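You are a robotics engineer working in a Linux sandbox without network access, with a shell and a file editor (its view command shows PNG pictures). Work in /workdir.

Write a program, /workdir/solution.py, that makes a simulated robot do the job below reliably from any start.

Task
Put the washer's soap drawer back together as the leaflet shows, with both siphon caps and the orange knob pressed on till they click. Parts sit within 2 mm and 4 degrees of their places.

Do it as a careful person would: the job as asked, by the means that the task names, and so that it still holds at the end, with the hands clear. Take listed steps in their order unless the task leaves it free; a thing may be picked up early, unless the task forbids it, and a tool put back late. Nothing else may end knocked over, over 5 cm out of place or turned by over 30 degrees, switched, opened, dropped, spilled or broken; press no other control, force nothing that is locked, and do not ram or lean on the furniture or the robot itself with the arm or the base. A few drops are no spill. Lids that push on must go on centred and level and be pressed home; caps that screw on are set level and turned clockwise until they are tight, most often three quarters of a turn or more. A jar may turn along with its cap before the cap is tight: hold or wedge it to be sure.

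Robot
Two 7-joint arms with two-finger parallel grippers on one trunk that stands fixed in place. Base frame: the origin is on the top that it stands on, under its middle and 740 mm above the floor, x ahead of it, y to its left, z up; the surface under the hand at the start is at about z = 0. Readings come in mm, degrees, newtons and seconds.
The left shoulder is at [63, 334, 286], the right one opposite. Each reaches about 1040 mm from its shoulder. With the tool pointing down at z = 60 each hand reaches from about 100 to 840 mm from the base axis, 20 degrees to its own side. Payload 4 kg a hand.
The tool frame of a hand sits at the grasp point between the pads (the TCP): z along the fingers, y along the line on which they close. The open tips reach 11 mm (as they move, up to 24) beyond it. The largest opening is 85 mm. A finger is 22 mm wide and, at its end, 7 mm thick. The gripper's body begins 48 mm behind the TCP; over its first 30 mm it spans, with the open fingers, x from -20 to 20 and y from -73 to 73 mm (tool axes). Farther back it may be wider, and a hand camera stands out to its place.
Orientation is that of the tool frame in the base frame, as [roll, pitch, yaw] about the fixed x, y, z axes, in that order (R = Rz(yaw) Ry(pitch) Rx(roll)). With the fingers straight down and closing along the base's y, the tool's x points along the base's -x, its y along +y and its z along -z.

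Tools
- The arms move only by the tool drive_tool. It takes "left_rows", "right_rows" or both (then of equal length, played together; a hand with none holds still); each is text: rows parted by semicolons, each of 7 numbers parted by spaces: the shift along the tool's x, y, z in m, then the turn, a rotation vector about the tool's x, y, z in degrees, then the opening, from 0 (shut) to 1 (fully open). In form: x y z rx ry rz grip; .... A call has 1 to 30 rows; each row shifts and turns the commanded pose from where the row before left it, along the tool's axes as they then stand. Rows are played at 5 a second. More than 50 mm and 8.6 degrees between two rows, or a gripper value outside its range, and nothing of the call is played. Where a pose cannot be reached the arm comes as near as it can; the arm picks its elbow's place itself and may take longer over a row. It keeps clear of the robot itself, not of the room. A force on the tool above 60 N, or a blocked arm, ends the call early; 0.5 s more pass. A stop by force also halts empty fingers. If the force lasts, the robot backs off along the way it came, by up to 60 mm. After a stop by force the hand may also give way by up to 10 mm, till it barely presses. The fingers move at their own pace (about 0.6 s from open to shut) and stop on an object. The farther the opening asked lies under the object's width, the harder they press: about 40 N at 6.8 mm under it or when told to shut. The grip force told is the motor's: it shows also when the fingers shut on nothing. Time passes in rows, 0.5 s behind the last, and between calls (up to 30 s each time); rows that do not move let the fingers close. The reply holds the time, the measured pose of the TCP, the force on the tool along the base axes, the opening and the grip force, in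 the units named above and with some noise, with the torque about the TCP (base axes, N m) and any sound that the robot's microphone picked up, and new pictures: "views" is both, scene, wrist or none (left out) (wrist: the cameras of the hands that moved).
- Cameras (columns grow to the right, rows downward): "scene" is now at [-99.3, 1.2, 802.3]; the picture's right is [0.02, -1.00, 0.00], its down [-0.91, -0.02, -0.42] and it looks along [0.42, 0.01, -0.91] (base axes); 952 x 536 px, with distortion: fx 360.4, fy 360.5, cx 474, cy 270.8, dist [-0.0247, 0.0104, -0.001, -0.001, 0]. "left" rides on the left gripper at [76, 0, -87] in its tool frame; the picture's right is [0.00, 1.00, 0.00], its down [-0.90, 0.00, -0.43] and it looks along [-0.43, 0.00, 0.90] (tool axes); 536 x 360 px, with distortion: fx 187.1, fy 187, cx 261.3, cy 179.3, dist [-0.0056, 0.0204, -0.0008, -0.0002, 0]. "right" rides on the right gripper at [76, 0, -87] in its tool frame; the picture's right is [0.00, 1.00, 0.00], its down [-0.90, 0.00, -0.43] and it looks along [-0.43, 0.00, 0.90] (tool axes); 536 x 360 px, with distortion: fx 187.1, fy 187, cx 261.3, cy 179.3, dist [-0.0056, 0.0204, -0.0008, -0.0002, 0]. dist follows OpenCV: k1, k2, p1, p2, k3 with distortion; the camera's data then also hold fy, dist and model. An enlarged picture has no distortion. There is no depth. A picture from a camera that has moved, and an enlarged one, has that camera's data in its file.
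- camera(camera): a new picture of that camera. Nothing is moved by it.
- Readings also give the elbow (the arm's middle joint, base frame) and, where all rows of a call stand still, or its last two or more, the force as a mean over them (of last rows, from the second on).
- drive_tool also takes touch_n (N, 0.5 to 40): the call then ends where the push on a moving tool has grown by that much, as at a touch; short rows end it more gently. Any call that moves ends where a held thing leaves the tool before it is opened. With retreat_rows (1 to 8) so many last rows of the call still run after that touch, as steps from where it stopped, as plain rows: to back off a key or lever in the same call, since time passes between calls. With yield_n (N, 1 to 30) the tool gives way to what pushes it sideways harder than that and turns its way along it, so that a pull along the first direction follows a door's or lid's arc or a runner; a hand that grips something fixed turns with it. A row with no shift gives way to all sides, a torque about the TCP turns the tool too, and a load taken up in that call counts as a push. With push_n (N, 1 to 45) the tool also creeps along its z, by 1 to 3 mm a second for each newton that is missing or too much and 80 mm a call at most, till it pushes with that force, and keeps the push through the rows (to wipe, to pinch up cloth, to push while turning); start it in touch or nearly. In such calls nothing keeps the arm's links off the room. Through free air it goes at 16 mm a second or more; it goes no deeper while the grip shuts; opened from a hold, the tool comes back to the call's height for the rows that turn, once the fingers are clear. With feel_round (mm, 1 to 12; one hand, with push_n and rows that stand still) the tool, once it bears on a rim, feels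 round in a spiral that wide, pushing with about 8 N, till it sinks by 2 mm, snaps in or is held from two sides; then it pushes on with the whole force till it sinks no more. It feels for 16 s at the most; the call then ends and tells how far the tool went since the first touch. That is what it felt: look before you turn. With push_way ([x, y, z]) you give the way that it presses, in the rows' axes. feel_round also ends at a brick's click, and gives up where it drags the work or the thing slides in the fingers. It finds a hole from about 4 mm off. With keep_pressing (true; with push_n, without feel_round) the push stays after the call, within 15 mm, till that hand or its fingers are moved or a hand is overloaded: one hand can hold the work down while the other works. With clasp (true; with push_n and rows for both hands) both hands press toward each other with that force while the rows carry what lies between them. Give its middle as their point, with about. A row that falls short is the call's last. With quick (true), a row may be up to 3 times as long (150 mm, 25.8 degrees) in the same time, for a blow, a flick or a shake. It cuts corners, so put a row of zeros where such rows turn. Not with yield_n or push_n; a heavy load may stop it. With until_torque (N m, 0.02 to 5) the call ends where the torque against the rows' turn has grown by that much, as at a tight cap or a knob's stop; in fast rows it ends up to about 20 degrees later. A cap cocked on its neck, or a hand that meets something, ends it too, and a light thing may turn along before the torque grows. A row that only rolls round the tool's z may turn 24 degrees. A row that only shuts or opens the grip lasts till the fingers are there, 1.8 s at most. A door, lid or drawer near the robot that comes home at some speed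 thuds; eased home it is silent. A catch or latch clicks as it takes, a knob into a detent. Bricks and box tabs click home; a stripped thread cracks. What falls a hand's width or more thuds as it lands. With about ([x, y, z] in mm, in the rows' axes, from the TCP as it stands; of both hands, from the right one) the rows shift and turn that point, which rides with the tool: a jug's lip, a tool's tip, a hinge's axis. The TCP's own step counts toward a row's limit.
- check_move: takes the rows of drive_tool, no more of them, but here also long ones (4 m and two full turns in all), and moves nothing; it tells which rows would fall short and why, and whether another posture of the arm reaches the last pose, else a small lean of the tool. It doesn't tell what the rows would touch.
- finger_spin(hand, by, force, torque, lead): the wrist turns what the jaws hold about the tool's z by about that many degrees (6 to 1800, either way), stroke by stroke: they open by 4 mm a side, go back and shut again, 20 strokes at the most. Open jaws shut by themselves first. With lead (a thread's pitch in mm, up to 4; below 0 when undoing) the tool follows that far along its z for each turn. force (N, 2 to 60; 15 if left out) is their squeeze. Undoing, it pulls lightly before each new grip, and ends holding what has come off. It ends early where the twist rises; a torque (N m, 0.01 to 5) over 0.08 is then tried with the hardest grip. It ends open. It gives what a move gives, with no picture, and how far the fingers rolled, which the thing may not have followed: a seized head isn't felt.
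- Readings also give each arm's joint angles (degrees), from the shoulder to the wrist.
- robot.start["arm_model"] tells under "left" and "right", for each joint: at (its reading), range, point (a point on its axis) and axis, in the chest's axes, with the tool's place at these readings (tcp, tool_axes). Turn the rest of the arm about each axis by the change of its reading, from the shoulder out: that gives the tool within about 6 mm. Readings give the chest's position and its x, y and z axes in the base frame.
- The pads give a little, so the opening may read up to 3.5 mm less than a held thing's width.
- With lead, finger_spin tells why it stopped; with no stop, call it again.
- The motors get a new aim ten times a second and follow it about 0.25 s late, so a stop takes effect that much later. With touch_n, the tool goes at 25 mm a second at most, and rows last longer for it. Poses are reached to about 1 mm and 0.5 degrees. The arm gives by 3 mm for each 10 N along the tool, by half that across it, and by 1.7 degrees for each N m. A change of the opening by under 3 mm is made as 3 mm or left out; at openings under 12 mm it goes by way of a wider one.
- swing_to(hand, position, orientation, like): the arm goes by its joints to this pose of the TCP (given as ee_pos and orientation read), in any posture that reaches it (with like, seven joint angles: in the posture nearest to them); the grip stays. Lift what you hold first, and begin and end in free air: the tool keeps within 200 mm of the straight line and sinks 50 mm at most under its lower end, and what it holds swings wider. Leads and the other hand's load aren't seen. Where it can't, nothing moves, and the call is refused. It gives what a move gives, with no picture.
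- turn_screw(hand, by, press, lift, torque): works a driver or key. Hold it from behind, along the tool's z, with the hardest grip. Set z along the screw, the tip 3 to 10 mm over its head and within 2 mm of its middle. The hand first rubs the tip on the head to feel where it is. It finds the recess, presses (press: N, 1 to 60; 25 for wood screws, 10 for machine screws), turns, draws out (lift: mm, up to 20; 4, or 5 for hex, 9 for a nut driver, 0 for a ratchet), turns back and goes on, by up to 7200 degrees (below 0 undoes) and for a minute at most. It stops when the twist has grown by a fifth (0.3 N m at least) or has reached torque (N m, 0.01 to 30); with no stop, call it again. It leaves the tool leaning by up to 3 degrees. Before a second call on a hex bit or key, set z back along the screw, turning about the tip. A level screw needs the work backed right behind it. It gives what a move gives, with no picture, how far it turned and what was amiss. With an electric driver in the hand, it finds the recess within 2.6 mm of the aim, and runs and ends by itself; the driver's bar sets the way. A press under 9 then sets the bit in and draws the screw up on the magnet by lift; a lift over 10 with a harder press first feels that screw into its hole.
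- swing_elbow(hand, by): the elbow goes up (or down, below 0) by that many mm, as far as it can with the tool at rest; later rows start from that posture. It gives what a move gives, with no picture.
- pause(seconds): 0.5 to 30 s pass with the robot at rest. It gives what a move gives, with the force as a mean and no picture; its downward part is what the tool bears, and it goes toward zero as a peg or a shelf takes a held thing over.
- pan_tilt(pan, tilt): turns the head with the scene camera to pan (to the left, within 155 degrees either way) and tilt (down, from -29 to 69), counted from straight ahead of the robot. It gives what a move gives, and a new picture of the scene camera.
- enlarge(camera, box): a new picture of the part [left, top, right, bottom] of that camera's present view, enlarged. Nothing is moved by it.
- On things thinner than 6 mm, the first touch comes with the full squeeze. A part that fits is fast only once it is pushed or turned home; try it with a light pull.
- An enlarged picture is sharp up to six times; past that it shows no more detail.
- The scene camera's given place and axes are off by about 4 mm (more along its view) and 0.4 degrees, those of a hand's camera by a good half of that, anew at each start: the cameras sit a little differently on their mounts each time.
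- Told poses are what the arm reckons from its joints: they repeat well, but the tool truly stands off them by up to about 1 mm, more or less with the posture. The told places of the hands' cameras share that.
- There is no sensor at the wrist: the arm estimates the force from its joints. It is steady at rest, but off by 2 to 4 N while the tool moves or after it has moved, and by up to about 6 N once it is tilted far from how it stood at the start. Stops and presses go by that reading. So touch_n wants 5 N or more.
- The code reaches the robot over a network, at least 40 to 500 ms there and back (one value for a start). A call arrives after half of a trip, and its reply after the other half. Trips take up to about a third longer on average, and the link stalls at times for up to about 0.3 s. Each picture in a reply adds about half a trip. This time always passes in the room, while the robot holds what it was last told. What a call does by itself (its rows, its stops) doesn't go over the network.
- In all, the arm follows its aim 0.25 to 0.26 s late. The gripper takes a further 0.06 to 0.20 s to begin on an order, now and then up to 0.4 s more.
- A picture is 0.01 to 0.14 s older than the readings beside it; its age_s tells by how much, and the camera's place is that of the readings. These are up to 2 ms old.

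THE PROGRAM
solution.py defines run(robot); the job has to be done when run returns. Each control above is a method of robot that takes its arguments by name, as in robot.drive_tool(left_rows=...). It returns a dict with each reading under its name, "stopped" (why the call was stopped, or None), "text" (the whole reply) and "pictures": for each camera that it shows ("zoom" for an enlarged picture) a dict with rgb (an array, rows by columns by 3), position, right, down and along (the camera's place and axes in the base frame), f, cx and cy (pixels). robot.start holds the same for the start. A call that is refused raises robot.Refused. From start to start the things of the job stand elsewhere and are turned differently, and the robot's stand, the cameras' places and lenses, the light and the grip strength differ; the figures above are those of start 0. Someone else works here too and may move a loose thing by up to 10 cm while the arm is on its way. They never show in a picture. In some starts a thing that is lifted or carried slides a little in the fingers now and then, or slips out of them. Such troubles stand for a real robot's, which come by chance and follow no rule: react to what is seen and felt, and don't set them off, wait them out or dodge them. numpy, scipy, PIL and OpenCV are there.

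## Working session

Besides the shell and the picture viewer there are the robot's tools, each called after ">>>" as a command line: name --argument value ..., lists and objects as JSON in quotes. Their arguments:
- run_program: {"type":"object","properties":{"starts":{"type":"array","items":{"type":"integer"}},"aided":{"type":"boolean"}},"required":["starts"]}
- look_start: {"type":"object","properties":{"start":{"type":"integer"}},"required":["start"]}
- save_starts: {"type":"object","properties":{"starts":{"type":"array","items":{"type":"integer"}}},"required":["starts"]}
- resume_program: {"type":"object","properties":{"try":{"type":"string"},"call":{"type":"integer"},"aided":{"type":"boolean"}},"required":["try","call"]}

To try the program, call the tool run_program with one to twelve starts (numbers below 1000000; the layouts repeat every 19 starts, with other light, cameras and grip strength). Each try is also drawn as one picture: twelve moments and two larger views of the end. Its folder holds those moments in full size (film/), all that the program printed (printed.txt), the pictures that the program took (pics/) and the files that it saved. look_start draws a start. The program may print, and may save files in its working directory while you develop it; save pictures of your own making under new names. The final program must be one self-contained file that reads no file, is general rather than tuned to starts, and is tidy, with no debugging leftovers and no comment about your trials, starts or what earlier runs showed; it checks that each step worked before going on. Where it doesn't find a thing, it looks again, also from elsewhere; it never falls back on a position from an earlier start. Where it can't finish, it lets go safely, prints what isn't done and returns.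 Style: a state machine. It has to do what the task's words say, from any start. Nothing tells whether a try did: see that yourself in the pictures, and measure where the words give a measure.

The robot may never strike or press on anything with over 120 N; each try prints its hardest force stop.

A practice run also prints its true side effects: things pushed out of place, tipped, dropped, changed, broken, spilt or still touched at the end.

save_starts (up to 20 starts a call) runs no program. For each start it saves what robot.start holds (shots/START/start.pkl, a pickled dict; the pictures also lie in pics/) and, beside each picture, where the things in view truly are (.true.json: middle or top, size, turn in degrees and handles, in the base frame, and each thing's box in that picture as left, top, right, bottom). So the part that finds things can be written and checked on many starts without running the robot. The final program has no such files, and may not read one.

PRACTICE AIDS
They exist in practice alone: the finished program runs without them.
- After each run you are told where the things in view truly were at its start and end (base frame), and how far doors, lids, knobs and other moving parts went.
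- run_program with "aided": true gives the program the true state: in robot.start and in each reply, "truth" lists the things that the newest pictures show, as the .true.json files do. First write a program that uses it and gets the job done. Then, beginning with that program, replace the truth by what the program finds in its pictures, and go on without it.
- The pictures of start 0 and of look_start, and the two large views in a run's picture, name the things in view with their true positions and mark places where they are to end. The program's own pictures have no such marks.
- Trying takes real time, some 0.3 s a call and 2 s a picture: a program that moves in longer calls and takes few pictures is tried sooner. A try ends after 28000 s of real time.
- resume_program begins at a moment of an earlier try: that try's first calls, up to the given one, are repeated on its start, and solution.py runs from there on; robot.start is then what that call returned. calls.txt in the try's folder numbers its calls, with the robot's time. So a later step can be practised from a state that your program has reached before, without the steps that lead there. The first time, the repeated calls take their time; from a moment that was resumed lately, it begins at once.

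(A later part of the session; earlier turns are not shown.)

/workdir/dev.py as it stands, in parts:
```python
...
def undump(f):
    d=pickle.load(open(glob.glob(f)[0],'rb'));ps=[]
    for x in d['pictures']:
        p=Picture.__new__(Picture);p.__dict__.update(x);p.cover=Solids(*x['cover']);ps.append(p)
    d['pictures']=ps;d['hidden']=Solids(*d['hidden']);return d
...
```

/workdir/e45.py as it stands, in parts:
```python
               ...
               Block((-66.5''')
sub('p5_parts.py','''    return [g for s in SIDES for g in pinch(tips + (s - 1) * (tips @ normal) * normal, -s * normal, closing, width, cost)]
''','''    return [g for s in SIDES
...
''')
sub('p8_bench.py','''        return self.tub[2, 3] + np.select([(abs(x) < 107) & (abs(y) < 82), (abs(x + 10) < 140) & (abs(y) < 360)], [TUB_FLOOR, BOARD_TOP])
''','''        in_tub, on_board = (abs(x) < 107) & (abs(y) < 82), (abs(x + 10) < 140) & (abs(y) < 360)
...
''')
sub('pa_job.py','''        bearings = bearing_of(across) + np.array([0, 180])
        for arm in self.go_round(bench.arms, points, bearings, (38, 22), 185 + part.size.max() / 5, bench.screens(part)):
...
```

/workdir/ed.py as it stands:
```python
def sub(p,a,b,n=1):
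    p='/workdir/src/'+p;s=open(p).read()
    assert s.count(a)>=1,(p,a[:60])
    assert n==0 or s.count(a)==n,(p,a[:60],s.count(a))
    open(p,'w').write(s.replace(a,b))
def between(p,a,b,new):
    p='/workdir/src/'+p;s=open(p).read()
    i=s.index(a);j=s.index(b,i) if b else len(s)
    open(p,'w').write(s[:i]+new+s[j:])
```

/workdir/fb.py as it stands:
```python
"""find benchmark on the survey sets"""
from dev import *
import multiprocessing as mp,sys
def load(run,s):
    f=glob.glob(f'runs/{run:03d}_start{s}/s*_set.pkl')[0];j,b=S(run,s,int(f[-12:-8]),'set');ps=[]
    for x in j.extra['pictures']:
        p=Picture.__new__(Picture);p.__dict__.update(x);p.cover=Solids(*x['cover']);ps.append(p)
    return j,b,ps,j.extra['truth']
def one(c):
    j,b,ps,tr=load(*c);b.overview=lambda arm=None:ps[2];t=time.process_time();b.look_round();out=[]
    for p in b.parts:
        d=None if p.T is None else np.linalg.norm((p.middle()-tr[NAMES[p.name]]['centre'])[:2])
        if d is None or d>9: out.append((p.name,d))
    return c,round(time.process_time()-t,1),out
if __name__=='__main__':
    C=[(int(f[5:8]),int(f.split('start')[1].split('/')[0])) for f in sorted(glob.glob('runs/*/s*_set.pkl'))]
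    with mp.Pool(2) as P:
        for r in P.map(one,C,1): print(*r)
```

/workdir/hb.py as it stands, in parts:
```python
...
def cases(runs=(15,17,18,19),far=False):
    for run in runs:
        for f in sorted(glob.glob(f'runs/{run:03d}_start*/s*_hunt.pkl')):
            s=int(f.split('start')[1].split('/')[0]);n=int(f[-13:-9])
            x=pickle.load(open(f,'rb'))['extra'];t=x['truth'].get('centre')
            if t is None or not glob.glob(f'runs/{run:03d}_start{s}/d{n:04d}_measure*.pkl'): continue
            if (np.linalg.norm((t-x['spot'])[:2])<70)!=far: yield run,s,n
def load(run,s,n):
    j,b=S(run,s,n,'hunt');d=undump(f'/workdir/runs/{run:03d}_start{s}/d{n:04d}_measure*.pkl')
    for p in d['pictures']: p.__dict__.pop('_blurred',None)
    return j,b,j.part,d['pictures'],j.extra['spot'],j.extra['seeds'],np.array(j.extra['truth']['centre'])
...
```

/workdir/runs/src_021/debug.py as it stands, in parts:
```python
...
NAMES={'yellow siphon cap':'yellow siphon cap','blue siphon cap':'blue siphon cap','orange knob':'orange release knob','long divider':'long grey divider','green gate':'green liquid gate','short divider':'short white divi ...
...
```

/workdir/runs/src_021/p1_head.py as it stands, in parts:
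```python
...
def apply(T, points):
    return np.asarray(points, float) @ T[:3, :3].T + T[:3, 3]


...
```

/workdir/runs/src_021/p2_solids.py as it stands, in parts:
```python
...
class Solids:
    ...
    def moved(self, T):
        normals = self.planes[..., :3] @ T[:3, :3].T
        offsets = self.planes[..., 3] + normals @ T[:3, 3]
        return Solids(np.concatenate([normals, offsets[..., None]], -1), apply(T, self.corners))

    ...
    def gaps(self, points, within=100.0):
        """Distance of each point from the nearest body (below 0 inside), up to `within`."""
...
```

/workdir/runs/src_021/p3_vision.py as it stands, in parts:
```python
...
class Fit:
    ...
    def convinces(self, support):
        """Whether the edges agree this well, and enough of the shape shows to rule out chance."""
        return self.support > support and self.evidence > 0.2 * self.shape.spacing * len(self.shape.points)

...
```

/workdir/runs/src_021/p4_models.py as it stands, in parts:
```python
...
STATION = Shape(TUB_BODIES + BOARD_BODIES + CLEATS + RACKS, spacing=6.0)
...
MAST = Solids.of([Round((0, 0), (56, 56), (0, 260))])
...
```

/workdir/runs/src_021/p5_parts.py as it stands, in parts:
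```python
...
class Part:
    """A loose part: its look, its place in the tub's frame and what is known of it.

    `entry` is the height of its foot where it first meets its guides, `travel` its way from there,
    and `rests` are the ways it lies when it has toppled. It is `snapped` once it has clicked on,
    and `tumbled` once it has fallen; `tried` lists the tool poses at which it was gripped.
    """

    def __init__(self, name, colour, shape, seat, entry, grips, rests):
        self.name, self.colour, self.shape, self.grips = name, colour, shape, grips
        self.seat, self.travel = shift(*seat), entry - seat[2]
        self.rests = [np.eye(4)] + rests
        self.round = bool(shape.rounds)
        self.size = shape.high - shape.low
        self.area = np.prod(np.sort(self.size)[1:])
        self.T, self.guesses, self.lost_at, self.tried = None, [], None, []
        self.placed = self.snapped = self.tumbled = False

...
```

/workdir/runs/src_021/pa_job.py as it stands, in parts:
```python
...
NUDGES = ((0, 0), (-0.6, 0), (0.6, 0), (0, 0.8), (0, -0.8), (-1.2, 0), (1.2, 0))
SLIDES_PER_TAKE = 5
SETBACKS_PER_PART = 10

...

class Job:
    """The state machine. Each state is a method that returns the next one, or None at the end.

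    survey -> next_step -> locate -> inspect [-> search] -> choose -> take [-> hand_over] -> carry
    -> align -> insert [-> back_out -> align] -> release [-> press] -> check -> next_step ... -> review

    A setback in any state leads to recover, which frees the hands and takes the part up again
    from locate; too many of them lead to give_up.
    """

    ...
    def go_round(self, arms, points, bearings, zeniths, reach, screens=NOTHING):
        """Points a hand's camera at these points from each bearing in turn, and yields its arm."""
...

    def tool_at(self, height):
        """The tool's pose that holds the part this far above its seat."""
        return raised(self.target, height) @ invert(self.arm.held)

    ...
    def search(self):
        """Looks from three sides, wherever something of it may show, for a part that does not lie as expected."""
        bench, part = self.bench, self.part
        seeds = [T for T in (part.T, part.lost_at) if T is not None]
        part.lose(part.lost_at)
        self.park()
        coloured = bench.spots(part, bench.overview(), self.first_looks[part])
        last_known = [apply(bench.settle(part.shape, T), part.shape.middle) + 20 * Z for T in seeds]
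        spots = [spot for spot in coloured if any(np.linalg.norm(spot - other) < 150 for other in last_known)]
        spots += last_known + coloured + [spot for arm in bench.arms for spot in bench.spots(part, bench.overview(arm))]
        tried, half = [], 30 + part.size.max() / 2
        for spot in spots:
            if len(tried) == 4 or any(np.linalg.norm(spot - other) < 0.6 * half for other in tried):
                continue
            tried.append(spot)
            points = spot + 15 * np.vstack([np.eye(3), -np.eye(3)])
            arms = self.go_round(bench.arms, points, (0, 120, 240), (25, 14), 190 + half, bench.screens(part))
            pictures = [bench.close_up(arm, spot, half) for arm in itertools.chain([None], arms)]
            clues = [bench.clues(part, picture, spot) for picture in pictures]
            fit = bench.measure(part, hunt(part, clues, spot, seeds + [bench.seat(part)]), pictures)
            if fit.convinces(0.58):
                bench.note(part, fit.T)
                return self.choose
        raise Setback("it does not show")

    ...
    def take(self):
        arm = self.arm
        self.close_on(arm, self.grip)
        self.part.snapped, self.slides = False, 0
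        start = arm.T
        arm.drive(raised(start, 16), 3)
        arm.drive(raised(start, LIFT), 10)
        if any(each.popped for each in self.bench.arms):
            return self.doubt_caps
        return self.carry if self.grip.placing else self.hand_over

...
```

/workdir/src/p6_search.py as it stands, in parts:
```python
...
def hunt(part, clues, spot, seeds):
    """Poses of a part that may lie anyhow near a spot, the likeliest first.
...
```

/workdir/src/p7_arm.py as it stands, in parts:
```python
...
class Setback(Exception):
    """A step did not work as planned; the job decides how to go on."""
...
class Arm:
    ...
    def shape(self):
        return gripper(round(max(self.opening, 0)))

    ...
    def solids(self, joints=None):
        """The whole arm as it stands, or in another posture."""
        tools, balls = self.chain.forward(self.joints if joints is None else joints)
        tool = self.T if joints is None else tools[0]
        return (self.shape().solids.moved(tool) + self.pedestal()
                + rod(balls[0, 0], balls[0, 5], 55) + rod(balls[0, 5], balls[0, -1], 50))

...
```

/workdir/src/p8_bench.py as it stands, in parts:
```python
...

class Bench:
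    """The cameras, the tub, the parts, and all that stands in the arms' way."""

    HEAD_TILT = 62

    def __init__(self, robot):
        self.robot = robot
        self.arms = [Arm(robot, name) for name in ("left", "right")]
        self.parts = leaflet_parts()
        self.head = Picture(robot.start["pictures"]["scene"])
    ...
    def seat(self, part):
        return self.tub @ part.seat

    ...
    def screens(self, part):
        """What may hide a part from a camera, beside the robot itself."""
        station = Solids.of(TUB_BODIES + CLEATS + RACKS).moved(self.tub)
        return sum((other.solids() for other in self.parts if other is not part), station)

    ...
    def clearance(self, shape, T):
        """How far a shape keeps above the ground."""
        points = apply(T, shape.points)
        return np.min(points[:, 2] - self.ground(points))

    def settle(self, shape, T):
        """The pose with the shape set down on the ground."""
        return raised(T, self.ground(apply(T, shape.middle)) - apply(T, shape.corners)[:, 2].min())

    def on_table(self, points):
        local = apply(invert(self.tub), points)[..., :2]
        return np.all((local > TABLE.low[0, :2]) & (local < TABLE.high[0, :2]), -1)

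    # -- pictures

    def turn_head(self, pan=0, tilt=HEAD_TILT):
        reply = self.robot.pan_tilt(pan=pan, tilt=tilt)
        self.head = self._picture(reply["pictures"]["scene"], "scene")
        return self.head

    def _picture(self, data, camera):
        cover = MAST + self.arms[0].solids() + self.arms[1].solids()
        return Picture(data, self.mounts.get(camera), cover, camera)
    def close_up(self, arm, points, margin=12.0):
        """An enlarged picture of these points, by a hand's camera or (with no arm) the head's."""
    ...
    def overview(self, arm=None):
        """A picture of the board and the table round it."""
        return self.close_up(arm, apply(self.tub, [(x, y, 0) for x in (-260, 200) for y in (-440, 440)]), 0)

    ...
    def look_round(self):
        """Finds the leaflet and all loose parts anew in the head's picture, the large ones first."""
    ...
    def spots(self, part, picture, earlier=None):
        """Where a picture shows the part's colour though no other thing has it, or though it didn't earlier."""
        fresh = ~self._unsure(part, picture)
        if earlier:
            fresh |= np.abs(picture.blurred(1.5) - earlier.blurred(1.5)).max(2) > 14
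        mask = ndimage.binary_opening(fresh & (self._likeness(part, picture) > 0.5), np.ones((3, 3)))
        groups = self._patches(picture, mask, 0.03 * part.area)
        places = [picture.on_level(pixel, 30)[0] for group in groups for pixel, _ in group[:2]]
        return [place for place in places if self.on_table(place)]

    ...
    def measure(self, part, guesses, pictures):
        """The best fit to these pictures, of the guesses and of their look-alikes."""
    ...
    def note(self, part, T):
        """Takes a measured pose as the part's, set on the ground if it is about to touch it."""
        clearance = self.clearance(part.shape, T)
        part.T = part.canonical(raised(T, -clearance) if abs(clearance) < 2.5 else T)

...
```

```bash
cd /workdir; python3 - <<'E'
from ed import *
sub('p8_bench.py','for pixel, _ in group[:2]]','for pixel, _ in group[:3]]')
E
cat > hb3.py <<'E'
from hb import *
for c in list(cases((15,17,18,19,20)))+list(cases((15,17,18,19,20),far=True)):
    j,b,p,ps,spot,seeds,t=load(*c)
    T=undump(f'/workdir/runs/{c[0]:03d}_start{c[1]}/d{c[2]:04d}_measure*.pkl')['T']
    d=np.linalg.norm(apply(T,p.shape.middle)-t);cl=b.clearance(p.shape,T)
    pts=apply(T,p.shape.points)
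    g=(MAST+STATION.solids.moved(b.tub)).gaps(pts).min()
    if d>8 or cl<-2 or cl>4 or g<-2: print(c,p.name[:6],'d%.0f cl %.1f gap %.1f'%(d,cl,g),b.on_table(apply(T,p.shape.middle)))
E
python3 hb3.py; grep -n "def gaps" -A14 src/p2_solids.py
```

```text
(15, 10, 298) orange d131 cl 0.1 gap 1.7 True
(15, 10, 670) soften d1 cl 51.5 gap -0.5 True
(15, 10, 748) drawer d2 cl -0.7 gap -7.4 True
(15, 10, 773) drawer d1 cl -0.7 gap -5.9 True
(15, 10, 784) drawer d1 cl -1.5 gap -2.2 True
(15, 12, 409) long d d1 cl 24.9 gap -0.0 True
(15, 16, 165) blue s d2 cl 10.4 gap 10.4 True
(15, 16, 715) soften d0 cl 51.6 gap -0.4 True
(15, 2, 684) soften d1 cl 44.9 gap -1.1 True
(15, 3, 286) orange d1 cl 38.6 gap -0.1 True
(15, 4, 675) soften d1 cl 45.8 gap -0.4 True
(15, 6, 578) short  d63 cl -0.9 gap -0.9 True
(15, 6, 594) short  d1 cl 35.0 gap 1.1 True
(15, 7, 852) soften d1 cl 51.1 gap -0.8 True
(17, 106, 535) soften d1 cl 45.1 gap -0.5 True
(19, 123, 386) long d d1 cl 27.0 gap 0.0 True
(19, 124, 272) orange d1 cl 39.0 gap -0.4 True
(19, 124, 516) short  d104 cl -2.7 gap 24.2 True
(19, 124, 542) short  d104 cl -2.2 gap 24.0 True
(19, 124, 570) short  d101 cl 4.8 gap 23.6 True
(19, 124, 615) short  d105 cl -1.1 gap 23.5 True
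(19, 129, 702) soften d1 cl 45.3 gap -0.6 True
(19, 129, 785) drawer d0 cl 27.2 gap -1.5 True
(19, 130, 718) soften d1 cl 44.9 gap -1.1 True
(19, 131, 720) soften d1 cl 50.9 gap -0.6 True
(19, 132, 731) soften d1 cl 50.8 gap -0.6 True
(19, 133, 301) orange d1 cl 38.6 gap 0.4 True
(19, 134, 486) short  d121 cl -11.4 gap 20.4 True
(20, 135, 415) orange d1 cl 37.4 gap -0.5 True
(20, 136, 399) orange d1 cl 37.5 gap -0.6 True
(20, 137, 522) orange d1 cl 38.0 gap -0.1 True
(20, 138, 502) yellow d1 cl 5.8 gap -0.6 True
(20, 138, 542) orange d1 cl 37.9 gap -0.3 True
(20, 139, 464) orange d1 cl 37.5 gap -1.0 True
(20, 140, 361) orange d0 cl 37.0 gap -0.6 True
(15, 10, 260) orange d346 cl -17.7 gap -5.3 True
(15, 10, 276) orange d348 cl -19.8 gap -5.2 True
(15, 10, 291) orange d363 cl -27.2 gap -3.9 True
(15, 6, 585) short  d146 cl -0.4 gap 33.2 True
(15, 7, 458) long d d1533 cl -44.4 gap 100.0 True
(15, 7, 466) long d d1392 cl 38.8 gap 45.8 True
(15, 7, 474) long d d1228 cl -28.1 gap 23.0 True
(15, 7, 483) long d d1366 cl -117.9 gap 20.1 True
(15, 7, 733) short  d430 cl -10.3 gap 97.8 True
(19, 124, 584) short  d389 cl 33.1 gap 33.3 True
(19, 124, 597) short  d495 cl 26.4 gap 100.0 True
(19, 124, 624) short  d534 cl 6.3 gap 100.0 False
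(19, 125, 583) short  d441 cl 18.1 gap 100.0 True
(19, 130, 277) orange d409 cl 15.6 gap 4.1 True
(19, 130, 289) orange d401 cl -15.6 gap -5.2 True
(19, 130, 306) orange d410 cl 4.7 gap -2.6 True
(19, 134, 493) short  d379 cl 40.7 gap 61.6 True
(19, 134, 500) short  d636 cl -4.0 gap 100.0 False
72:    def gaps(self, points, within=100.0):
73-        """Distance of each point from the nearest body (below 0 inside), up to `within`."""
74-        gaps = np.full(len(points), float(within))
75-        if not len(points):
76-            return gaps
77-        near = np.all((self.low - within < points.max(0)) & (self.high + within > points.min(0)), 1)
78-        for planes, low, high in zip(self.planes[near], self.low[near], self.high[near]):
79-            boxed = np.linalg.norm(points - np.clip(points, low, high), axis=1)
80-            close = np.flatnonzero(boxed < gaps.clip(1e-9))
81-            heights = (points[close] @ planes[:, :3].T - planes[:, 3]).max(1)
82-            heights = np.where(boxed[close] > 0, np.maximum(heights, boxed[close]), heights)
83-            gaps[close] = np.minimum(gaps[close], heights)
84-        return gaps
85-
86-    def blocked(self, points, eye, margin=-0.15):
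```

```bash
cd /workdir; python3 - <<'E'
from ed import *
between('pa_job.py','''        coloured = bench.spots(part, bench.overview(), self.first_looks[part])''','''        raise Setback("it does not show")''','''        half, tried = 30 + part.size.max() / 2, []
        for spot in sorted(self.likely_spots(seeds), key=lambda spot: count_near(spot, part.searched, 0.6 * half)):
            if len(tried) == SPOTS_PER_SEARCH or count_near(spot, tried, 0.6 * half):
                continue
            tried.append(spot)
            part.searched.append(spot)
            points = spot + 15 * np.vstack([np.eye(3), -np.eye(3)])
            arms = self.go_round(bench.arms, points, (0, 120, 240), (25, 14), 190 + half, bench.screens(part))
            pictures = [bench.close_up(arm, spot, half) for arm in itertools.chain([None], arms)]
            clues = [bench.clues(part, picture, spot) for picture in pictures]
            fit = bench.measure(part, hunt(part, clues, spot, seeds + [bench.seat(part)]), pictures)
            if fit.convinces(0.58) and bench.could_lie(part.shape, fit.T):
                bench.note(part, fit.T)
                return self.choose
''')
sub('pa_job.py','''    def tool_at(self, height):''','''    def likely_spots(self, poses):
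        """Where the part may be: at or near the poses at which it was known, and where any camera shows its colour."""
        bench, part = self.bench, self.part
        known = [apply(bench.settle(part.shape, T), part.shape.middle) + 20 * Z for T in poses]
        seen = [bench.spots(part, bench.overview(), self.first_looks[part])]
        seen += [bench.spots(part, bench.overview(arm)) for arm in bench.arms]
        by_rank = [spot for rank in itertools.zip_longest(*seen) for spot in rank if spot is not None]
        return [spot for spot in seen[0] if count_near(spot, known, 150)] + known + by_rank

    def tool_at(self, height):''')
sub('pa_job.py','''class Job:
''','''def count_near(point, others, reach):
    return sum(np.linalg.norm(point - other) < reach for other in others)


class Job:
''')
sub('pa_job.py','SLIDES_PER_TAKE = 5\n','SPOTS_PER_SEARCH = 4\nSLIDES_PER_TAKE = 5\n')
sub('pa_job.py','self.part.snapped, self.slides = False, 0','self.part.snapped, self.part.searched, self.slides = False, [], 0')
sub('p5_parts.py','''    and `tumbled` once it has fallen; `tried` lists the tool poses at which it was gripped.
''','''    and `tumbled` once it has fallen; `tried` lists the tool poses at which it was gripped, and
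    `searched` the spots at which it has been looked for since the last grip.
''')
sub('p5_parts.py','''        self.T, self.guesses, self.lost_at, self.tried = None, [], None, []
''','''        self.T = self.lost_at = None
        self.guesses, self.tried, self.searched = [], [], []
''')
sub('p8_bench.py','''    # -- pictures
''','''    def could_lie(self, shape, T):
        """Whether this pose is over the table and not sunk into it."""
        return self.on_table(apply(T, shape.middle)) and self.clearance(shape, T) > -6

    # -- pictures
''')
E
./build.sh dev; python3 - <<'E'
from fb import *
for s in (209,303,308):
    j,b,ps,tr=load(22,s);b.overview=lambda arm=None:ps[2 if arm is None else b.arms.index(arm)]
    b.look_round()
    for p in (b.parts[5],b.parts[7],b.parts[3],b.parts[2]):
        T=p.T;p.T=None;j.part=p;j.first_looks[p]=ps[2]
        print(s,p.name[:6],tr[NAMES[p.name]]['centre'],[x[:2].round().astype(int).tolist() for x in j.likely_spots([])]);p.T=T
E
```

```text
  2406  14391 120170 solution.py
209 short  [365.0, 375.0, 34.0] [[377, 376], [365, 367], [410, -80], [363, 411], [555, 311], [365, -113], [249, -325], [554, -101], [97, -187], [-64, 299], [138, -10], [571, -425]]
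209 drawer [148.0, -148.0, 41.0] [[249, -325], [555, 311], [410, -80], [97, -187], [143, -157], [152, -154], [554, -101], [-64, 299]]
209 long d [320.0, 265.0, 34.0] [[317, 269], [329, 256], [329, 278], [249, -324], [556, 310], [410, -80], [96, -187], [556, -100], [124, 231]]
209 orange [388.0, -227.0, 20.0] [[345, 368], [388, -215], [391, -231], [373, -220], [246, 280], [423, -10], [246, 376], [395, 239]]
303 short  [315.0, 375.0, 34.0] [[322, 380], [313, 366], [312, 350], [510, 275], [511, -137], [281, -428], [140, -429]]
303 drawer [172.0, -150.0, 45.0] [[181, -156], [510, 275], [165, -144], [511, -137]]
303 long d [270.0, 265.0, 34.0] [[267, 268], [272, 251], [283, 275], [510, 276], [515, -134]]
303 orange [239.0, -183.0, 20.0] [[235, -181], [242, -170], [243, -188], [296, 365], [364, 192], [349, 234], [190, 252], [347, 281], [375, -14]]
308 short  [365.0, 375.0, 34.0] [[372, 380], [364, 365], [403, -85], [553, 298], [364, -115], [571, -371], [558, -117], [465, -380], [241, -429], [366, -429]]
308 drawer [117.0, -149.0, 36.0] [[121, -154], [553, 298], [403, -85], [558, -117], [97, -186], [107, -57]]
308 long d [320.0, 265.0, 34.0] [[316, 268], [329, 255], [328, 277], [554, 298], [403, -85], [561, -124]]
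308 orange [368.0, -306.0, 11.0] [[345, 366], [427, 196], [424, -12], [246, 372], [246, 279], [394, 237], [179, 64], [258, 188], [373, 330], [356, -299], [368, -273], [371, -307]]
```

```bash
cd /workdir; python3 - <<'E'
from ed import *
sub('p8_bench.py','''class Bench:
''','''def interleaved(lists):
    return [item for rank in itertools.zip_longest(*lists) for item in rank if item is not None]


class Bench:
''')
sub('p8_bench.py','for group in groups for pixel, _ in group[:3]]','for pixel, _ in interleaved(groups)]')
sub('pa_job.py','''        by_rank = [spot for rank in itertools.zip_longest(*seen) for spot in rank if spot is not None]
''','')
sub('pa_job.py','+ known + by_rank','+ known + interleaved(seen)')
E
./build.sh dev; cp -r src runs/src_023
```

```text
  2409  14388 120190 solution.py
```

>>> run_program --starts '[209,417,538,458,475,512,488,418,451,516,511,499]' --aided true

```text
start 209: the program ran to its end; ended at 979 s after 517 calls; force stops 0; side effects: none; picture: runs/030_start209/film.png
truly, at the start (base frame, mm): long grey divider middle [320.0, 265.0, 34.0], turned -90.0 degrees; short white divider middle [365.0, 375.0, 34.0], turned -90.0 degrees; green liquid gate middle [265.0, 375.0, 41.0], turned -90.0 degrees; blue softener cover middle [362.0, -85.0, 23.0], turned -90.0 degrees; white drawer front middle [148.0, -148.0, 41.0], turned 109.0 degrees; blue siphon cap middle [339.0, -157.0, 19.0], turned 132.0 degrees; yellow siphon cap middle [402.0, -294.0, 10.0], turned 41.0 degrees; orange release knob middle [388.0, -227.0, 20.0], turned 60.0 degrees; soap drawer leaflet middle [584.0, 101.0, 133.0], turned -91.0 degrees; soap drawer tub middle [319.0, 90.0, 37.0], turned -90.0 degrees; green work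 board middle [320.0, 90.0, 12.0], turned -90.0 degrees
truly, at the end (base frame, mm): long grey divider middle [330.0, 90.0, 38.0], turned -90.0 degrees; short white divider middle [360.0, 48.0, 38.0], turned -90.0 degrees; green liquid gate middle [360.0, 132.0, 45.0], turned -90.0 degrees; blue softener cover middle [290.0, 49.0, 72.0], turned -90.0 degrees; white drawer front middle [202.0, 90.0, 48.0], turned -90.0 degrees; blue siphon cap middle [318.0, 48.0, 37.0], turned -168.0 degrees; yellow siphon cap middle [399.0, 48.0, 37.0], turned -75.0 degrees; orange release knob middle [403.0, 132.0, 60.0], turned 32.0 degrees; navy hand towel middle [462.0, -746.0, 384.0], its own corners [[450.0, -548.0, 210.0], [454.0, -935.0, 219.0], [466.0, -946.0, 212.0], [478.0, -568.0, 219.0]], 6% lying open
softener cover: it has been moved
The soap drawer is together.

start 417: the program ran to its end; ended at 927 s after 493 calls; force stops 0; side effects: none; picture: runs/030_start417/film.png
truly, at the start (base frame, mm): long grey divider middle [270.0, 265.0, 34.0], turned -90.0 degrees; short white divider middle [315.0, 375.0, 34.0], turned -90.0 degrees; green liquid gate middle [215.0, 375.0, 41.0], turned -90.0 degrees; blue softener cover middle [285.0, -103.0, 23.0], turned 90.0 degrees; white drawer front middle [172.0, -150.0, 45.0], turned -90.0 degrees; blue siphon cap middle [397.0, -165.0, 19.0], turned 139.0 degrees; yellow siphon cap middle [347.0, -316.0, 10.0], turned -173.0 degrees; orange release knob middle [239.0, -183.0, 20.0], turned -73.0 degrees; soap drawer leaflet middle [541.0, 67.0, 133.0], turned -92.0 degrees; soap drawer tub middle [269.0, 90.0, 37.0], turned -90.0 degrees; green work board middle [270.0, 90.0, 12.0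], turned -90.0 degrees
truly, at the end (base frame, mm): long grey divider middle [281.0, 90.0, 38.0], turned -90.0 degrees; short white divider middle [311.0, 48.0, 38.0], turned -90.0 degrees; green liquid gate middle [311.0, 131.0, 45.0], turned -90.0 degrees; blue softener cover middle [241.0, 47.0, 72.0], turned -90.0 degrees; white drawer front middle [153.0, 89.0, 48.0], turned -90.0 degrees; yellow siphon cap middle [350.0, 47.0, 37.0], turned 119.0 degrees; orange release knob middle [355.0, 131.0, 60.0], turned -36.0 degrees; navy hand towel middle [412.0, -746.0, 384.0], its own corners [[400.0, -548.0, 210.0], [404.0, -935.0, 219.0], [416.0, -946.0, 212.0], [428.0, -568.0, 219.0]], 6% lying open
The soap drawer is together.

start 538: the program ran to its end; ended at 1023 s after 512 calls; force stops 0; side effects: none; picture: runs/030_start538/film.png
truly, at the start (base frame, mm): long grey divider middle [320.0, 265.0, 34.0], turned -90.0 degrees; short white divider middle [365.0, 375.0, 34.0], turned -90.0 degrees; green liquid gate middle [265.0, 375.0, 41.0], turned -90.0 degrees; blue softener cover middle [362.0, -85.0, 23.0], turned -90.0 degrees; white drawer front middle [222.0, -150.0, 45.0], turned -90.0 degrees; blue siphon cap middle [394.0, -308.0, 10.0], turned 75.0 degrees; yellow siphon cap middle [417.0, -254.0, 19.0], turned 89.0 degrees; orange release knob middle [288.0, -264.0, 20.0], turned 62.0 degrees; soap drawer tub middle [319.0, 90.0, 37.0], turned -90.0 degrees; soap drawer leaflet middle [590.0, 90.0, 133.0], turned -90.0 degrees; green work board middle [320.0, 90.0, 12.0], turned -90.0 degrees
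truly, at the end (base frame, mm): long grey divider middle [331.0, 90.0, 38.0], turned -90.0 degrees; short white divider middle [361.0, 49.0, 38.0], turned -90.0 degrees; green liquid gate middle [361.0, 132.0, 45.0], turned -90.0 degrees; blue softener cover middle [291.0, 48.0, 72.0], turned -90.0 degrees; white drawer front middle [203.0, 90.0, 48.0], turned -90.0 degrees; blue siphon cap middle [319.0, 48.0, 37.0], turned -90.0 degrees; yellow siphon cap middle [400.0, 48.0, 37.0], turned -90.0 degrees; orange release knob middle [404.0, 132.0, 60.0], turned 15.0 degrees; navy hand towel middle [462.0, -746.0, 384.0], its own corners [[450.0, -548.0, 210.0], [454.0, -935.0, 219.0], [467.0, -946.0, 212.0], [478.0, -568.0, 219.0]], 6% lying open
short divider: it slipped out of the fingers
The soap drawer is together.

start 458: the program ran to its end; ended at 344 s after 164 calls; force stops 0; side effects: none; picture: runs/030_start458/film.png
truly, at the start (base frame, mm): long grey divider middle [320.0, 165.0, 34.0], turned -90.0 degrees; short white divider middle [365.0, 275.0, 34.0], turned -90.0 degrees; green liquid gate middle [265.0, 275.0, 41.0], turned -90.0 degrees; blue softener cover middle [362.0, -185.0, 23.0], turned -90.0 degrees; white drawer front middle [222.0, -250.0, 45.0], turned -90.0 degrees; blue siphon cap middle [315.0, -256.0, 19.0], turned 91.0 degrees; yellow siphon cap middle [352.0, -267.0, 19.0], turned 164.0 degrees; orange release knob middle [445.0, -311.0, 20.0], turned 126.0 degrees; soap drawer leaflet middle [590.0, -5.0, 133.0], turned -89.0 degrees; soap drawer tub middle [319.0, -10.0, 37.0], turned -90.0 degrees; green work board middle [320.0, -10.0, 12.0], turned -90.0 degrees
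truly, at the end (base frame, mm): long grey divider middle [320.0, 165.0, 34.0], turned -90.0 degrees; short white divider middle [365.0, 275.0, 34.0], turned -90.0 degrees; green liquid gate middle [265.0, 275.0, 41.0], turned -90.0 degrees; blue softener cover middle [362.0, -185.0, 23.0], turned -90.0 degrees; white drawer front middle [222.0, -250.0, 45.0], turned -90.0 degrees; blue siphon cap middle [341.0, -276.0, 29.0], turned -162.0 degrees; yellow siphon cap middle [399.0, -52.0, 37.0], turned 121.0 degrees; orange release knob middle [445.0, -311.0, 20.0], turned 126.0 degrees
blue siphon cap: it does not show in the fingers
blue siphon cap: the left arm finds no clear way
blue siphon cap: there is no free spot
blue siphon cap: there is no free spot
blue siphon cap: there is no free spot
blue siphon cap: there is no free spot
blue siphon cap: there is no free spot
blue siphon cap: there is no free spot
blue siphon cap: there is no free spot
blue siphon cap: there is no free spot
there is no free spot
Not done: blue siphon cap, orange knob, long divider, green gate, short divider, softener cover, drawer front

start 475: the program ran to its end; ended at 897 s after 568 calls; force stops 0; side effects: none; picture: runs/030_start475/film.png
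truly, at the start (base frame, mm): long grey divider middle [320.0, 265.0, 34.0], turned -90.0 degrees; short white divider middle [365.0, 375.0, 34.0], turned -90.0 degrees; green liquid gate middle [265.0, 375.0, 41.0], turned -90.0 degrees; blue softener cover middle [362.0, -85.0, 23.0], turned -90.0 degrees; white drawer front middle [148.0, -148.0, 41.0], turned 109.0 degrees; blue siphon cap middle [339.0, -157.0, 19.0], turned 132.0 degrees; yellow siphon cap middle [402.0, -294.0, 10.0], turned 41.0 degrees; orange release knob middle [388.0, -227.0, 20.0], turned 60.0 degrees; soap drawer leaflet middle [584.0, 101.0, 133.0], turned -91.0 degrees; soap drawer tub middle [319.0, 90.0, 37.0], turned -90.0 degrees; green work board middle [320.0, 90.0, 12.0], turned -90.0 degrees
truly, at the end (base frame, mm): long grey divider middle [330.0, 89.0, 38.0], turned -90.0 degrees; short white divider middle [360.0, 47.0, 38.0], turned -90.0 degrees; green liquid gate middle [360.0, 130.0, 45.0], turned -90.0 degrees; blue softener cover middle [290.0, 48.0, 72.0], turned -90.0 degrees; white drawer front middle [202.0, 90.0, 48.0], turned -90.0 degrees; yellow siphon cap middle [399.0, 47.0, 37.0], turned 89.0 degrees; orange release knob middle [404.0, 131.0, 60.0], turned 37.0 degrees; navy hand towel middle [462.0, -746.0, 384.0], its own corners [[450.0, -548.0, 210.0], [454.0, -935.0, 219.0], [466.0, -946.0, 212.0], [478.0, -568.0, 219.0]], 6% lying open
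yellow siphon cap: it has been moved
yellow siphon cap: laid down to be taken anew
The soap drawer is together.

start 512: the program ran to its end; ended at 768 s after 495 calls; force stops 0; side effects: none; picture: runs/030_start512/film.png
truly, at the start (base frame, mm): long grey divider middle [270.0, 265.0, 34.0], turned -90.0 degrees; short white divider middle [315.0, 375.0, 34.0], turned -90.0 degrees; green liquid gate middle [215.0, 375.0, 41.0], turned -90.0 degrees; blue softener cover middle [285.0, -103.0, 23.0], turned 90.0 degrees; white drawer front middle [172.0, -150.0, 45.0], turned -90.0 degrees; blue siphon cap middle [397.0, -165.0, 19.0], turned 139.0 degrees; yellow siphon cap middle [347.0, -316.0, 10.0], turned -173.0 degrees; orange release knob middle [239.0, -183.0, 20.0], turned -73.0 degrees; soap drawer leaflet middle [541.0, 67.0, 133.0], turned -92.0 degrees; soap drawer tub middle [269.0, 90.0, 37.0], turned -90.0 degrees; green work board middle [270.0, 90.0, 12.0], turned -90.0 degrees
truly, at the end (base frame, mm): long grey divider middle [280.0, 90.0, 38.0], turned -90.0 degrees; short white divider middle [311.0, 48.0, 38.0], turned -90.0 degrees; green liquid gate middle [310.0, 131.0, 45.0], turned -90.0 degrees; blue softener cover middle [241.0, 48.0, 72.0], turned -90.0 degrees; white drawer front middle [152.0, 89.0, 48.0], turned -90.0 degrees; yellow siphon cap middle [349.0, 48.0, 37.0], turned 121.0 degrees; orange release knob middle [354.0, 132.0, 60.0], turned -30.0 degrees; navy hand towel middle [412.0, -746.0, 384.0], its own corners [[400.0, -548.0, 210.0], [404.0, -935.0, 219.0], [416.0, -946.0, 212.0], [428.0, -568.0, 219.0]], 6% lying open
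The soap drawer is together.

start 488: the program ran to its end; ended at 817 s after 505 calls; force stops 0; side effects: none; picture: runs/030_start488/film.png
truly, at the start (base frame, mm): long grey divider middle [270.0, 165.0, 34.0], turned -90.0 degrees; short white divider middle [315.0, 275.0, 34.0], turned -90.0 degrees; green liquid gate middle [215.0, 275.0, 41.0], turned -90.0 degrees; blue softener cover middle [346.0, -185.0, 23.0], turned -122.0 degrees; white drawer front middle [172.0, -250.0, 45.0], turned -90.0 degrees; blue siphon cap middle [341.0, -411.0, 10.0], turned -67.0 degrees; yellow siphon cap middle [247.0, -402.0, 10.0], turned -76.0 degrees; orange release knob middle [420.0, -377.0, 11.0], turned -157.0 degrees; soap drawer leaflet middle [540.0, -10.0, 133.0], turned -90.0 degrees; soap drawer tub middle [269.0, -10.0, 37.0], turned -90.0 degrees; green work board middle [270.0, -10.0, 12.0], turned -90.0 degrees
truly, at the end (base frame, mm): long grey divider middle [280.0, -10.0, 38.0], turned -90.0 degrees; short white divider middle [310.0, -52.0, 38.0], turned -90.0 degrees; green liquid gate middle [310.0, 32.0, 45.0], turned -90.0 degrees; blue softener cover middle [240.0, -51.0, 72.0], turned -90.0 degrees; white drawer front middle [153.0, -10.0, 48.0], turned -90.0 degrees; yellow siphon cap middle [349.0, -52.0, 37.0], turned -36.0 degrees; orange release knob middle [354.0, 32.0, 60.0], turned -125.0 degrees
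yellow siphon cap: it has been moved
The soap drawer is together.

start 418: the program ran to its end; ended at 814 s after 501 calls; force stops 0; side effects: none; picture: runs/030_start418/film.png
truly, at the start (base frame, mm): long grey divider middle [320.0, 265.0, 34.0], turned -90.0 degrees; short white divider middle [365.0, 375.0, 34.0], turned -90.0 degrees; green liquid gate middle [265.0, 375.0, 41.0], turned -90.0 degrees; blue softener cover middle [362.0, -85.0, 23.0], turned -90.0 degrees; white drawer front middle [148.0, -148.0, 41.0], turned 109.0 degrees; blue siphon cap middle [339.0, -157.0, 19.0], turned 132.0 degrees; yellow siphon cap middle [402.0, -294.0, 10.0], turned 41.0 degrees; orange release knob middle [388.0, -227.0, 20.0], turned 60.0 degrees; soap drawer leaflet middle [584.0, 101.0, 133.0], turned -91.0 degrees; soap drawer tub middle [319.0, 90.0, 37.0], turned -90.0 degrees; green work board middle [320.0, 90.0, 12.0], turned -90.0 degrees
truly, at the end (base frame, mm): long grey divider middle [331.0, 90.0, 38.0], turned -90.0 degrees; short white divider middle [361.0, 48.0, 38.0], turned -90.0 degrees; green liquid gate middle [361.0, 131.0, 45.0], turned -90.0 degrees; blue softener cover middle [291.0, 48.0, 72.0], turned -90.0 degrees; white drawer front middle [203.0, 90.0, 48.0], turned -90.0 degrees; blue siphon cap middle [319.0, 48.0, 37.0], turned 180.0 degrees; yellow siphon cap middle [400.0, 48.0, 37.0], turned -82.0 degrees; orange release knob middle [405.0, 132.0, 60.0], turned 34.0 degrees; navy hand towel middle [462.0, -746.0, 384.0], its own corners [[450.0, -548.0, 210.0], [454.0, -935.0, 219.0], [466.0, -946.0, 212.0], [478.0, -568.0, 219.0]], 6% lying open
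The soap drawer is together.

start 451: the program ran to its end; ended at 941 s after 507 calls; force stops 0; side effects: none; picture: runs/030_start451/film.png
truly, at the start (base frame, mm): long grey divider middle [320.0, 215.0, 34.0], turned -90.0 degrees; short white divider middle [365.0, 325.0, 34.0], turned -90.0 degrees; green liquid gate middle [265.0, 325.0, 41.0], turned -90.0 degrees; blue softener cover middle [336.0, -132.0, 23.0], turned -78.0 degrees; white drawer front middle [232.0, -305.0, 45.0], turned 27.0 degrees; blue siphon cap middle [425.0, -343.0, 10.0], turned -129.0 degrees; yellow siphon cap middle [387.0, -217.0, 19.0], turned 88.0 degrees; orange release knob middle [453.0, -215.0, 20.0], turned 99.0 degrees; soap drawer leaflet middle [576.0, 105.0, 133.0], turned -89.0 degrees; soap drawer tub middle [319.0, 40.0, 37.0], turned -90.0 degrees; green work board middle [320.0, 40.0, 12.0], turned -90.0 degrees
truly, at the end (base frame, mm): long grey divider middle [331.0, 39.0, 38.0], turned -90.0 degrees; short white divider middle [360.0, -3.0, 38.0], turned -90.0 degrees; green liquid gate middle [361.0, 81.0, 45.0], turned -90.0 degrees; blue softener cover middle [291.0, -3.0, 72.0], turned -90.0 degrees; white drawer front middle [203.0, 39.0, 48.0], turned -90.0 degrees; yellow siphon cap middle [399.0, -3.0, 37.0], turned -91.0 degrees; orange release knob middle [404.0, 81.0, 60.0], turned 75.0 degrees
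The soap drawer is together.

start 516: the program ran to its end; ended at 867 s after 521 calls; force stops 0; side effects: none; picture: runs/030_start516/film.png
truly, at the start (base frame, mm): long grey divider middle [272.0, 251.0, 15.0], turned -82.0 degrees; short white divider middle [315.0, 325.0, 34.0], turned -90.0 degrees; green liquid gate middle [215.0, 325.0, 41.0], turned -90.0 degrees; blue softener cover middle [376.0, -157.0, 23.0], turned -173.0 degrees; white drawer front middle [172.0, -200.0, 45.0], turned -90.0 degrees; blue siphon cap middle [341.0, -298.0, 19.0], turned -165.0 degrees; yellow siphon cap middle [388.0, -351.0, 10.0], turned 142.0 degrees; orange release knob middle [243.0, -315.0, 20.0], turned 17.0 degrees; soap drawer leaflet middle [540.0, 47.0, 133.0], turned -90.0 degrees; soap drawer tub middle [269.0, 40.0, 37.0], turned -90.0 degrees; green work board middle [270.0, 40.0, 12.0], turned -90.0 degrees
truly, at the end (base frame, mm): long grey divider middle [281.0, 40.0, 38.0], turned -90.0 degrees; short white divider middle [311.0, -2.0, 38.0], turned -90.0 degrees; green liquid gate middle [310.0, 82.0, 45.0], turned -90.0 degrees; blue softener cover middle [241.0, -2.0, 72.0], turned -90.0 degrees; white drawer front middle [153.0, 40.0, 48.0], turned -90.0 degrees; blue siphon cap middle [269.0, -2.0, 37.0], turned -179.0 degrees; yellow siphon cap middle [350.0, -2.0, 37.0], turned -89.0 degrees; orange release knob middle [354.0, 82.0, 60.0], turned 7.0 degrees
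The soap drawer is together.

start 511: the program ran to its end; ended at 884 s after 523 calls; force stops 0; side effects: none; picture: runs/030_start511/film.png
truly, at the start (base frame, mm): long grey divider middle [353.0, 292.0, 15.0], turned -143.0 degrees; short white divider middle [365.0, 375.0, 34.0], turned -90.0 degrees; green liquid gate middle [265.0, 375.0, 41.0], turned -90.0 degrees; blue softener cover middle [388.0, -78.0, 23.0], turned 116.0 degrees; white drawer front middle [222.0, -150.0, 45.0], turned -90.0 degrees; blue siphon cap middle [323.0, -193.0, 19.0], turned 37.0 degrees; yellow siphon cap middle [443.0, -178.0, 19.0], turned 0.0 degrees; orange release knob middle [352.0, -246.0, 20.0], turned 14.0 degrees; soap drawer leaflet middle [583.0, 91.0, 133.0], turned -89.0 degrees; soap drawer tub middle [319.0, 90.0, 37.0], turned -90.0 degrees; green work board middle [320.0, 90.0, 12.0], turned -90.0 degrees
truly, at the end (base frame, mm): long grey divider middle [331.0, 90.0, 38.0], turned -90.0 degrees; short white divider middle [361.0, 49.0, 38.0], turned -90.0 degrees; green liquid gate middle [361.0, 132.0, 45.0], turned -90.0 degrees; blue softener cover middle [291.0, 48.0, 72.0], turned -90.0 degrees; white drawer front middle [203.0, 91.0, 48.0], turned -90.0 degrees; yellow siphon cap middle [399.0, 49.0, 37.0], turned 91.0 degrees; orange release knob middle [404.0, 133.0, 60.0], turned -1.0 degrees; navy hand towel middle [462.0, -746.0, 384.0], its own corners [[450.0, -548.0, 210.0], [454.0, -935.0, 219.0], [466.0, -946.0, 212.0], [478.0, -568.0, 219.0]], 6% lying open
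The soap drawer is together.

start 499: the program ran to its end; ended at 912 s after 569 calls; force stops 0; side effects: none; picture: runs/030_start499/film.png
truly, at the start (base frame, mm): long grey divider middle [320.0, 265.0, 34.0], turned -90.0 degrees; short white divider middle [365.0, 375.0, 34.0], turned -90.0 degrees; green liquid gate middle [265.0, 375.0, 41.0], turned -90.0 degrees; blue softener cover middle [362.0, -85.0, 23.0], turned -90.0 degrees; white drawer front middle [129.0, -155.0, 41.0], turned -42.0 degrees; blue siphon cap middle [348.0, -226.0, 19.0], turned -139.0 degrees; yellow siphon cap middle [279.0, -246.0, 19.0], turned 11.0 degrees; orange release knob middle [427.0, -229.0, 20.0], turned 2.0 degrees; soap drawer leaflet middle [584.0, 56.0, 133.0], turned -93.0 degrees; soap drawer tub middle [319.0, 90.0, 37.0], turned -90.0 degrees; green work board middle [320.0, 90.0, 12.0], turned -90.0 degrees
truly, at the end (base frame, mm): long grey divider middle [329.0, 90.0, 38.0], turned -90.0 degrees; short white divider middle [359.0, 48.0, 38.0], turned 90.0 degrees; green liquid gate middle [360.0, 132.0, 45.0], turned -90.0 degrees; blue softener cover middle [290.0, 48.0, 72.0], turned -90.0 degrees; white drawer front middle [202.0, 90.0, 48.0], turned -90.0 degrees; blue siphon cap middle [317.0, 48.0, 37.0], turned -90.0 degrees; yellow siphon cap middle [398.0, 48.0, 37.0], turned -90.0 degrees; orange release knob middle [404.0, 132.0, 60.0], turned -42.0 degrees; navy hand towel middle [462.0, -746.0, 384.0], its own corners [[450.0, -548.0, 210.0], [454.0, -935.0, 219.0], [466.0, -946.0, 212.0], [478.0, -568.0, 219.0]], 6% lying open
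orange knob: it has been moved
short divider: it slipped out of the fingers
short divider: it slipped out of the fingers
The soap drawer is together.
```

```bash
cd /workdir; mv runs/src_023 runs/src_030; grep -n "" runs/030_start458/log.txt | sed -n '28,90p' | cut -c1-210; ls runs/030_start458/*.jpg | tail -5
```

```text
28: 138.7 #71 RELEASE yellow siphon cap
29: 144.1 #74 PRESS yellow siphon cap
30: 151.5 #78    > drive_tool right {'touch_n': 8.0} stopped in row 10 (right hand): the force on the tool changed by as mu [] p [399.4, -51.4, 81.1] F [2.2, -0.4, 1.6] w 0.0
31: 153.4 #79    > drive_tool right {'push_n': 25.0} None [] p [399.4, -51.1, 80.7] F [-2.4, -3.2, 23.8] w 0.0
32: 155.4 #80    > drive_tool right {'push_n': 35.0} None ['heard: snap'] p [399.2, -51.2, 79.6] F [-5.7, -6.4, 34.6] w 0.0
33: 158.1 #81 CHECK yellow siphon cap
34: 158.1 #83    anchor left sup 0.83 n 927 [-1.2   1.74 -0.11 -0.11  0.14  0.08]
35: 158.1 #85    anchor right sup 0.84 n 944 [ 0.    0.17  0.42 -0.   -0.09  0.1 ]
36: 158.1 #87    anchor scene sup 0.76 n 1174 [ 0.09  0.38  0.63  0.02 -0.3   0.08]
37: 158.1 #87    check sup 0.76 n 618 chg [-0.19 -0.07  0.55 -0.07  0.04  0.27] True
38: 158.1 #87 LOCATE blue siphon cap
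39: 169.5 #91    at {'blue s': ([315, -255, 19], [315.0, -256.0, 19.0])}
40: 169.5 #91 INSPECT blue siphon cap
41: 186.5 #100    measure blue siphon cap sup 0.81 [152, 225] mid [ 314.8  -255.6    20.04] rot [ 67.18  68.28 -68.32] drift [-0.   0.3 -5.3 -0.4 -0.5 -2.4 -0.1  0.1 -1.6]
42: 186.5 #100    measure softener cover sup 0.85 [1244, 531] mid [ 362.69 -185.1    21.77] rot [-0.09 -0.21  0.03] drift [ 0.2 -0.   2.7  0.1  0.8 -0.2 -0.2  0.2  0.1]
43: 186.5 #100 CHOOSE blue siphon cap
44: 186.5 #100    pick right cost 12.2 grip [-16.59   0.     8.     0.    90.     0.  ] 20.8 False skew [0. 0. 0.] open 35 slant 2 cpu 5
45: 197.4 #103    pre sup 0.80 n 268 chg [-0.08  0.14  0.02  0.02  0.   -0.1 ] 
46: 197.4 #103 TAKE blue siphon cap
47: 200.3 #105    pre sup 0.81 n 266 chg [0.01 0.03 0.02 0.02 0.   0.01] 
48: 209.8 #109 HAND_OVER blue siphon cap
49: 220.6 #112    load sup 0.83 n 162 chg [-1.25 -1.11 -0.81  0.05  2.17  0.24] drift [-0.   0.   0.3] vs grip [-1.84 -1.1  -0.68  0.05  2.12  0.19] w 19.2 
50: 226.2 #116    load sup 0.75 n 360 chg [-0.85  0.08  0.58 -0.01  1.09 -0.06] drift [-0.2  0.4 -2.7 -0.2 -0.1 -2.1] vs grip [-2.97 -1.02 -0.06  0.04  3.21  0.13] w 19.2 
51: 229.5 #118    pre sup 0.74 n 195 chg [-0.29  0.75 -0.   -0.08  0.    0.  ] 
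52: 238.7 #122 CARRY blue siphon cap
53: 256.4 #128 ALIGN blue siphon cap
54: 257.3 #131    anchor left sup 0.84 n 779 [ 0.19  0.19  0.01 -0.12 -0.14  0.05]
55: 257.3 #133    anchor right sup 0.87 n 846 [-0.17  1.54  0.06  0.26 -0.09 -0.13]
56: 257.3 #135    anchor scene sup 0.78 n 857 [-0.1   0.27  1.07  0.01 -0.28  0.01]
57: 257.3 #135    load sup 0.35 n 240 chg [ -0.56  -0.51 -15.35  -0.42  -7.26  -0.2 ] drift [-0.  -0.1 -0.9  0.   0.  -0.1 -0.  -0.  -0.1] vs grip [-0.58 -0.   -0.83  0.11 -0.06  0.02] w 18.9 
58: 257.3 #135    off [ 0.09  0.35 57.92  0.05 -0.    0.09] yaw 30
59: 257.3 #135 !! SETBACK it does not show in the fingers
60: 257.3 #135 RECOVER blue siphon cap
61: 270.4 #139    REFUSED swing_to it found no way there; nothing moved {'hand': 'left', 'position': [310.6025555238066, -290.2987297880281, 146.08461236615722], 'orientation': [179.8938980710218, -0.0576242043
62: 272.7 #140    REFUSED swing_to it found no way there; nothing moved {'hand': 'left', 'position': [310.6025555238066, -290.2987297880281, 146.08461236615722], 'orientation': [179.8938980710218, -0.0576242043
63: 274.4 #141    REFUSED swing_to it found no way there; nothing moved {'hand': 'left', 'position': [310.6025555238066, -290.2987297880281, 146.08461236615722], 'orientation': [179.8938980710218, -0.0576242043
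64: 276.0 #142    REFUSED swing_to it found no way there; nothing moved {'hand': 'left', 'position': [310.6025555238066, -290.2987297880281, 146.08461236615722], 'orientation': [179.8938980710218, -0.0576242043
65: 277.6 #143    REFUSED swing_to it found no way there; nothing moved {'hand': 'left', 'position': [310.6025555238066, -290.2987297880281, 146.08461236615722], 'orientation': [179.8938980710218, -0.0576242043
66: 281.3 #144    REFUSED swing_to it found no way there; nothing moved {'hand': 'left', 'position': [310.6025555238066, -290.2987297880281, 146.08461236615722], 'orientation': [179.8938980710218, -0.0576242043
67: 283.2 #145    REFUSED swing_to it found no way there; nothing moved {'hand': 'left', 'position': [310.6025555238066, -290.2987297880281, 146.08461236615722], 'orientation': [179.8938980710218, -0.0576242043
68: 283.2 #145    REFUSED swing_to it found no way there; nothing moved {'hand': 'left', 'position': [326.1773127956054, -284.18562965039376, 134.49777268366688], 'orientation': [-174.23292042654563, 3.37531046
69: 283.2 #145 !! SETBACK the left arm finds no clear way
70: 283.2 #145 RECOVER blue siphon cap
71: 285.4 #146 !! SETBACK there is no free spot
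72: 285.4 #146 RECOVER blue siphon cap
73: 285.4 #146 !! SETBACK there is no free spot
74: 285.4 #146 RECOVER blue siphon cap
75: 285.4 #146 !! SETBACK there is no free spot
76: 285.4 #146 RECOVER blue siphon cap
77: 285.4 #146 !! SETBACK there is no free spot
78: 285.4 #146 RECOVER blue siphon cap
79: 285.4 #146 !! SETBACK there is no free spot
80: 285.4 #146 RECOVER blue siphon cap
81: 285.4 #146 !! SETBACK there is no free spot
82: 285.4 #146 RECOVER blue siphon cap
83: 285.4 #146 !! SETBACK there is no free spot
84: 285.4 #146 RECOVER blue siphon cap
85: 285.4 #146 !! SETBACK there is no free spot
86: 285.4 #146 GIVE_UP blue siphon cap
87: 343.6 #156 END real 478 cpu 67 mem 219
runs/030_start458/d0100_measure_blue_siphon_cap.jpg
runs/030_start458/d0100_measure_softener_cover.jpg
runs/030_start458/d0112_load_blue_siphon_cap.jpg
runs/030_start458/d0116_load_blue_siphon_cap.jpg
runs/030_start458/d0135_load_blue_siphon_cap.jpg
```

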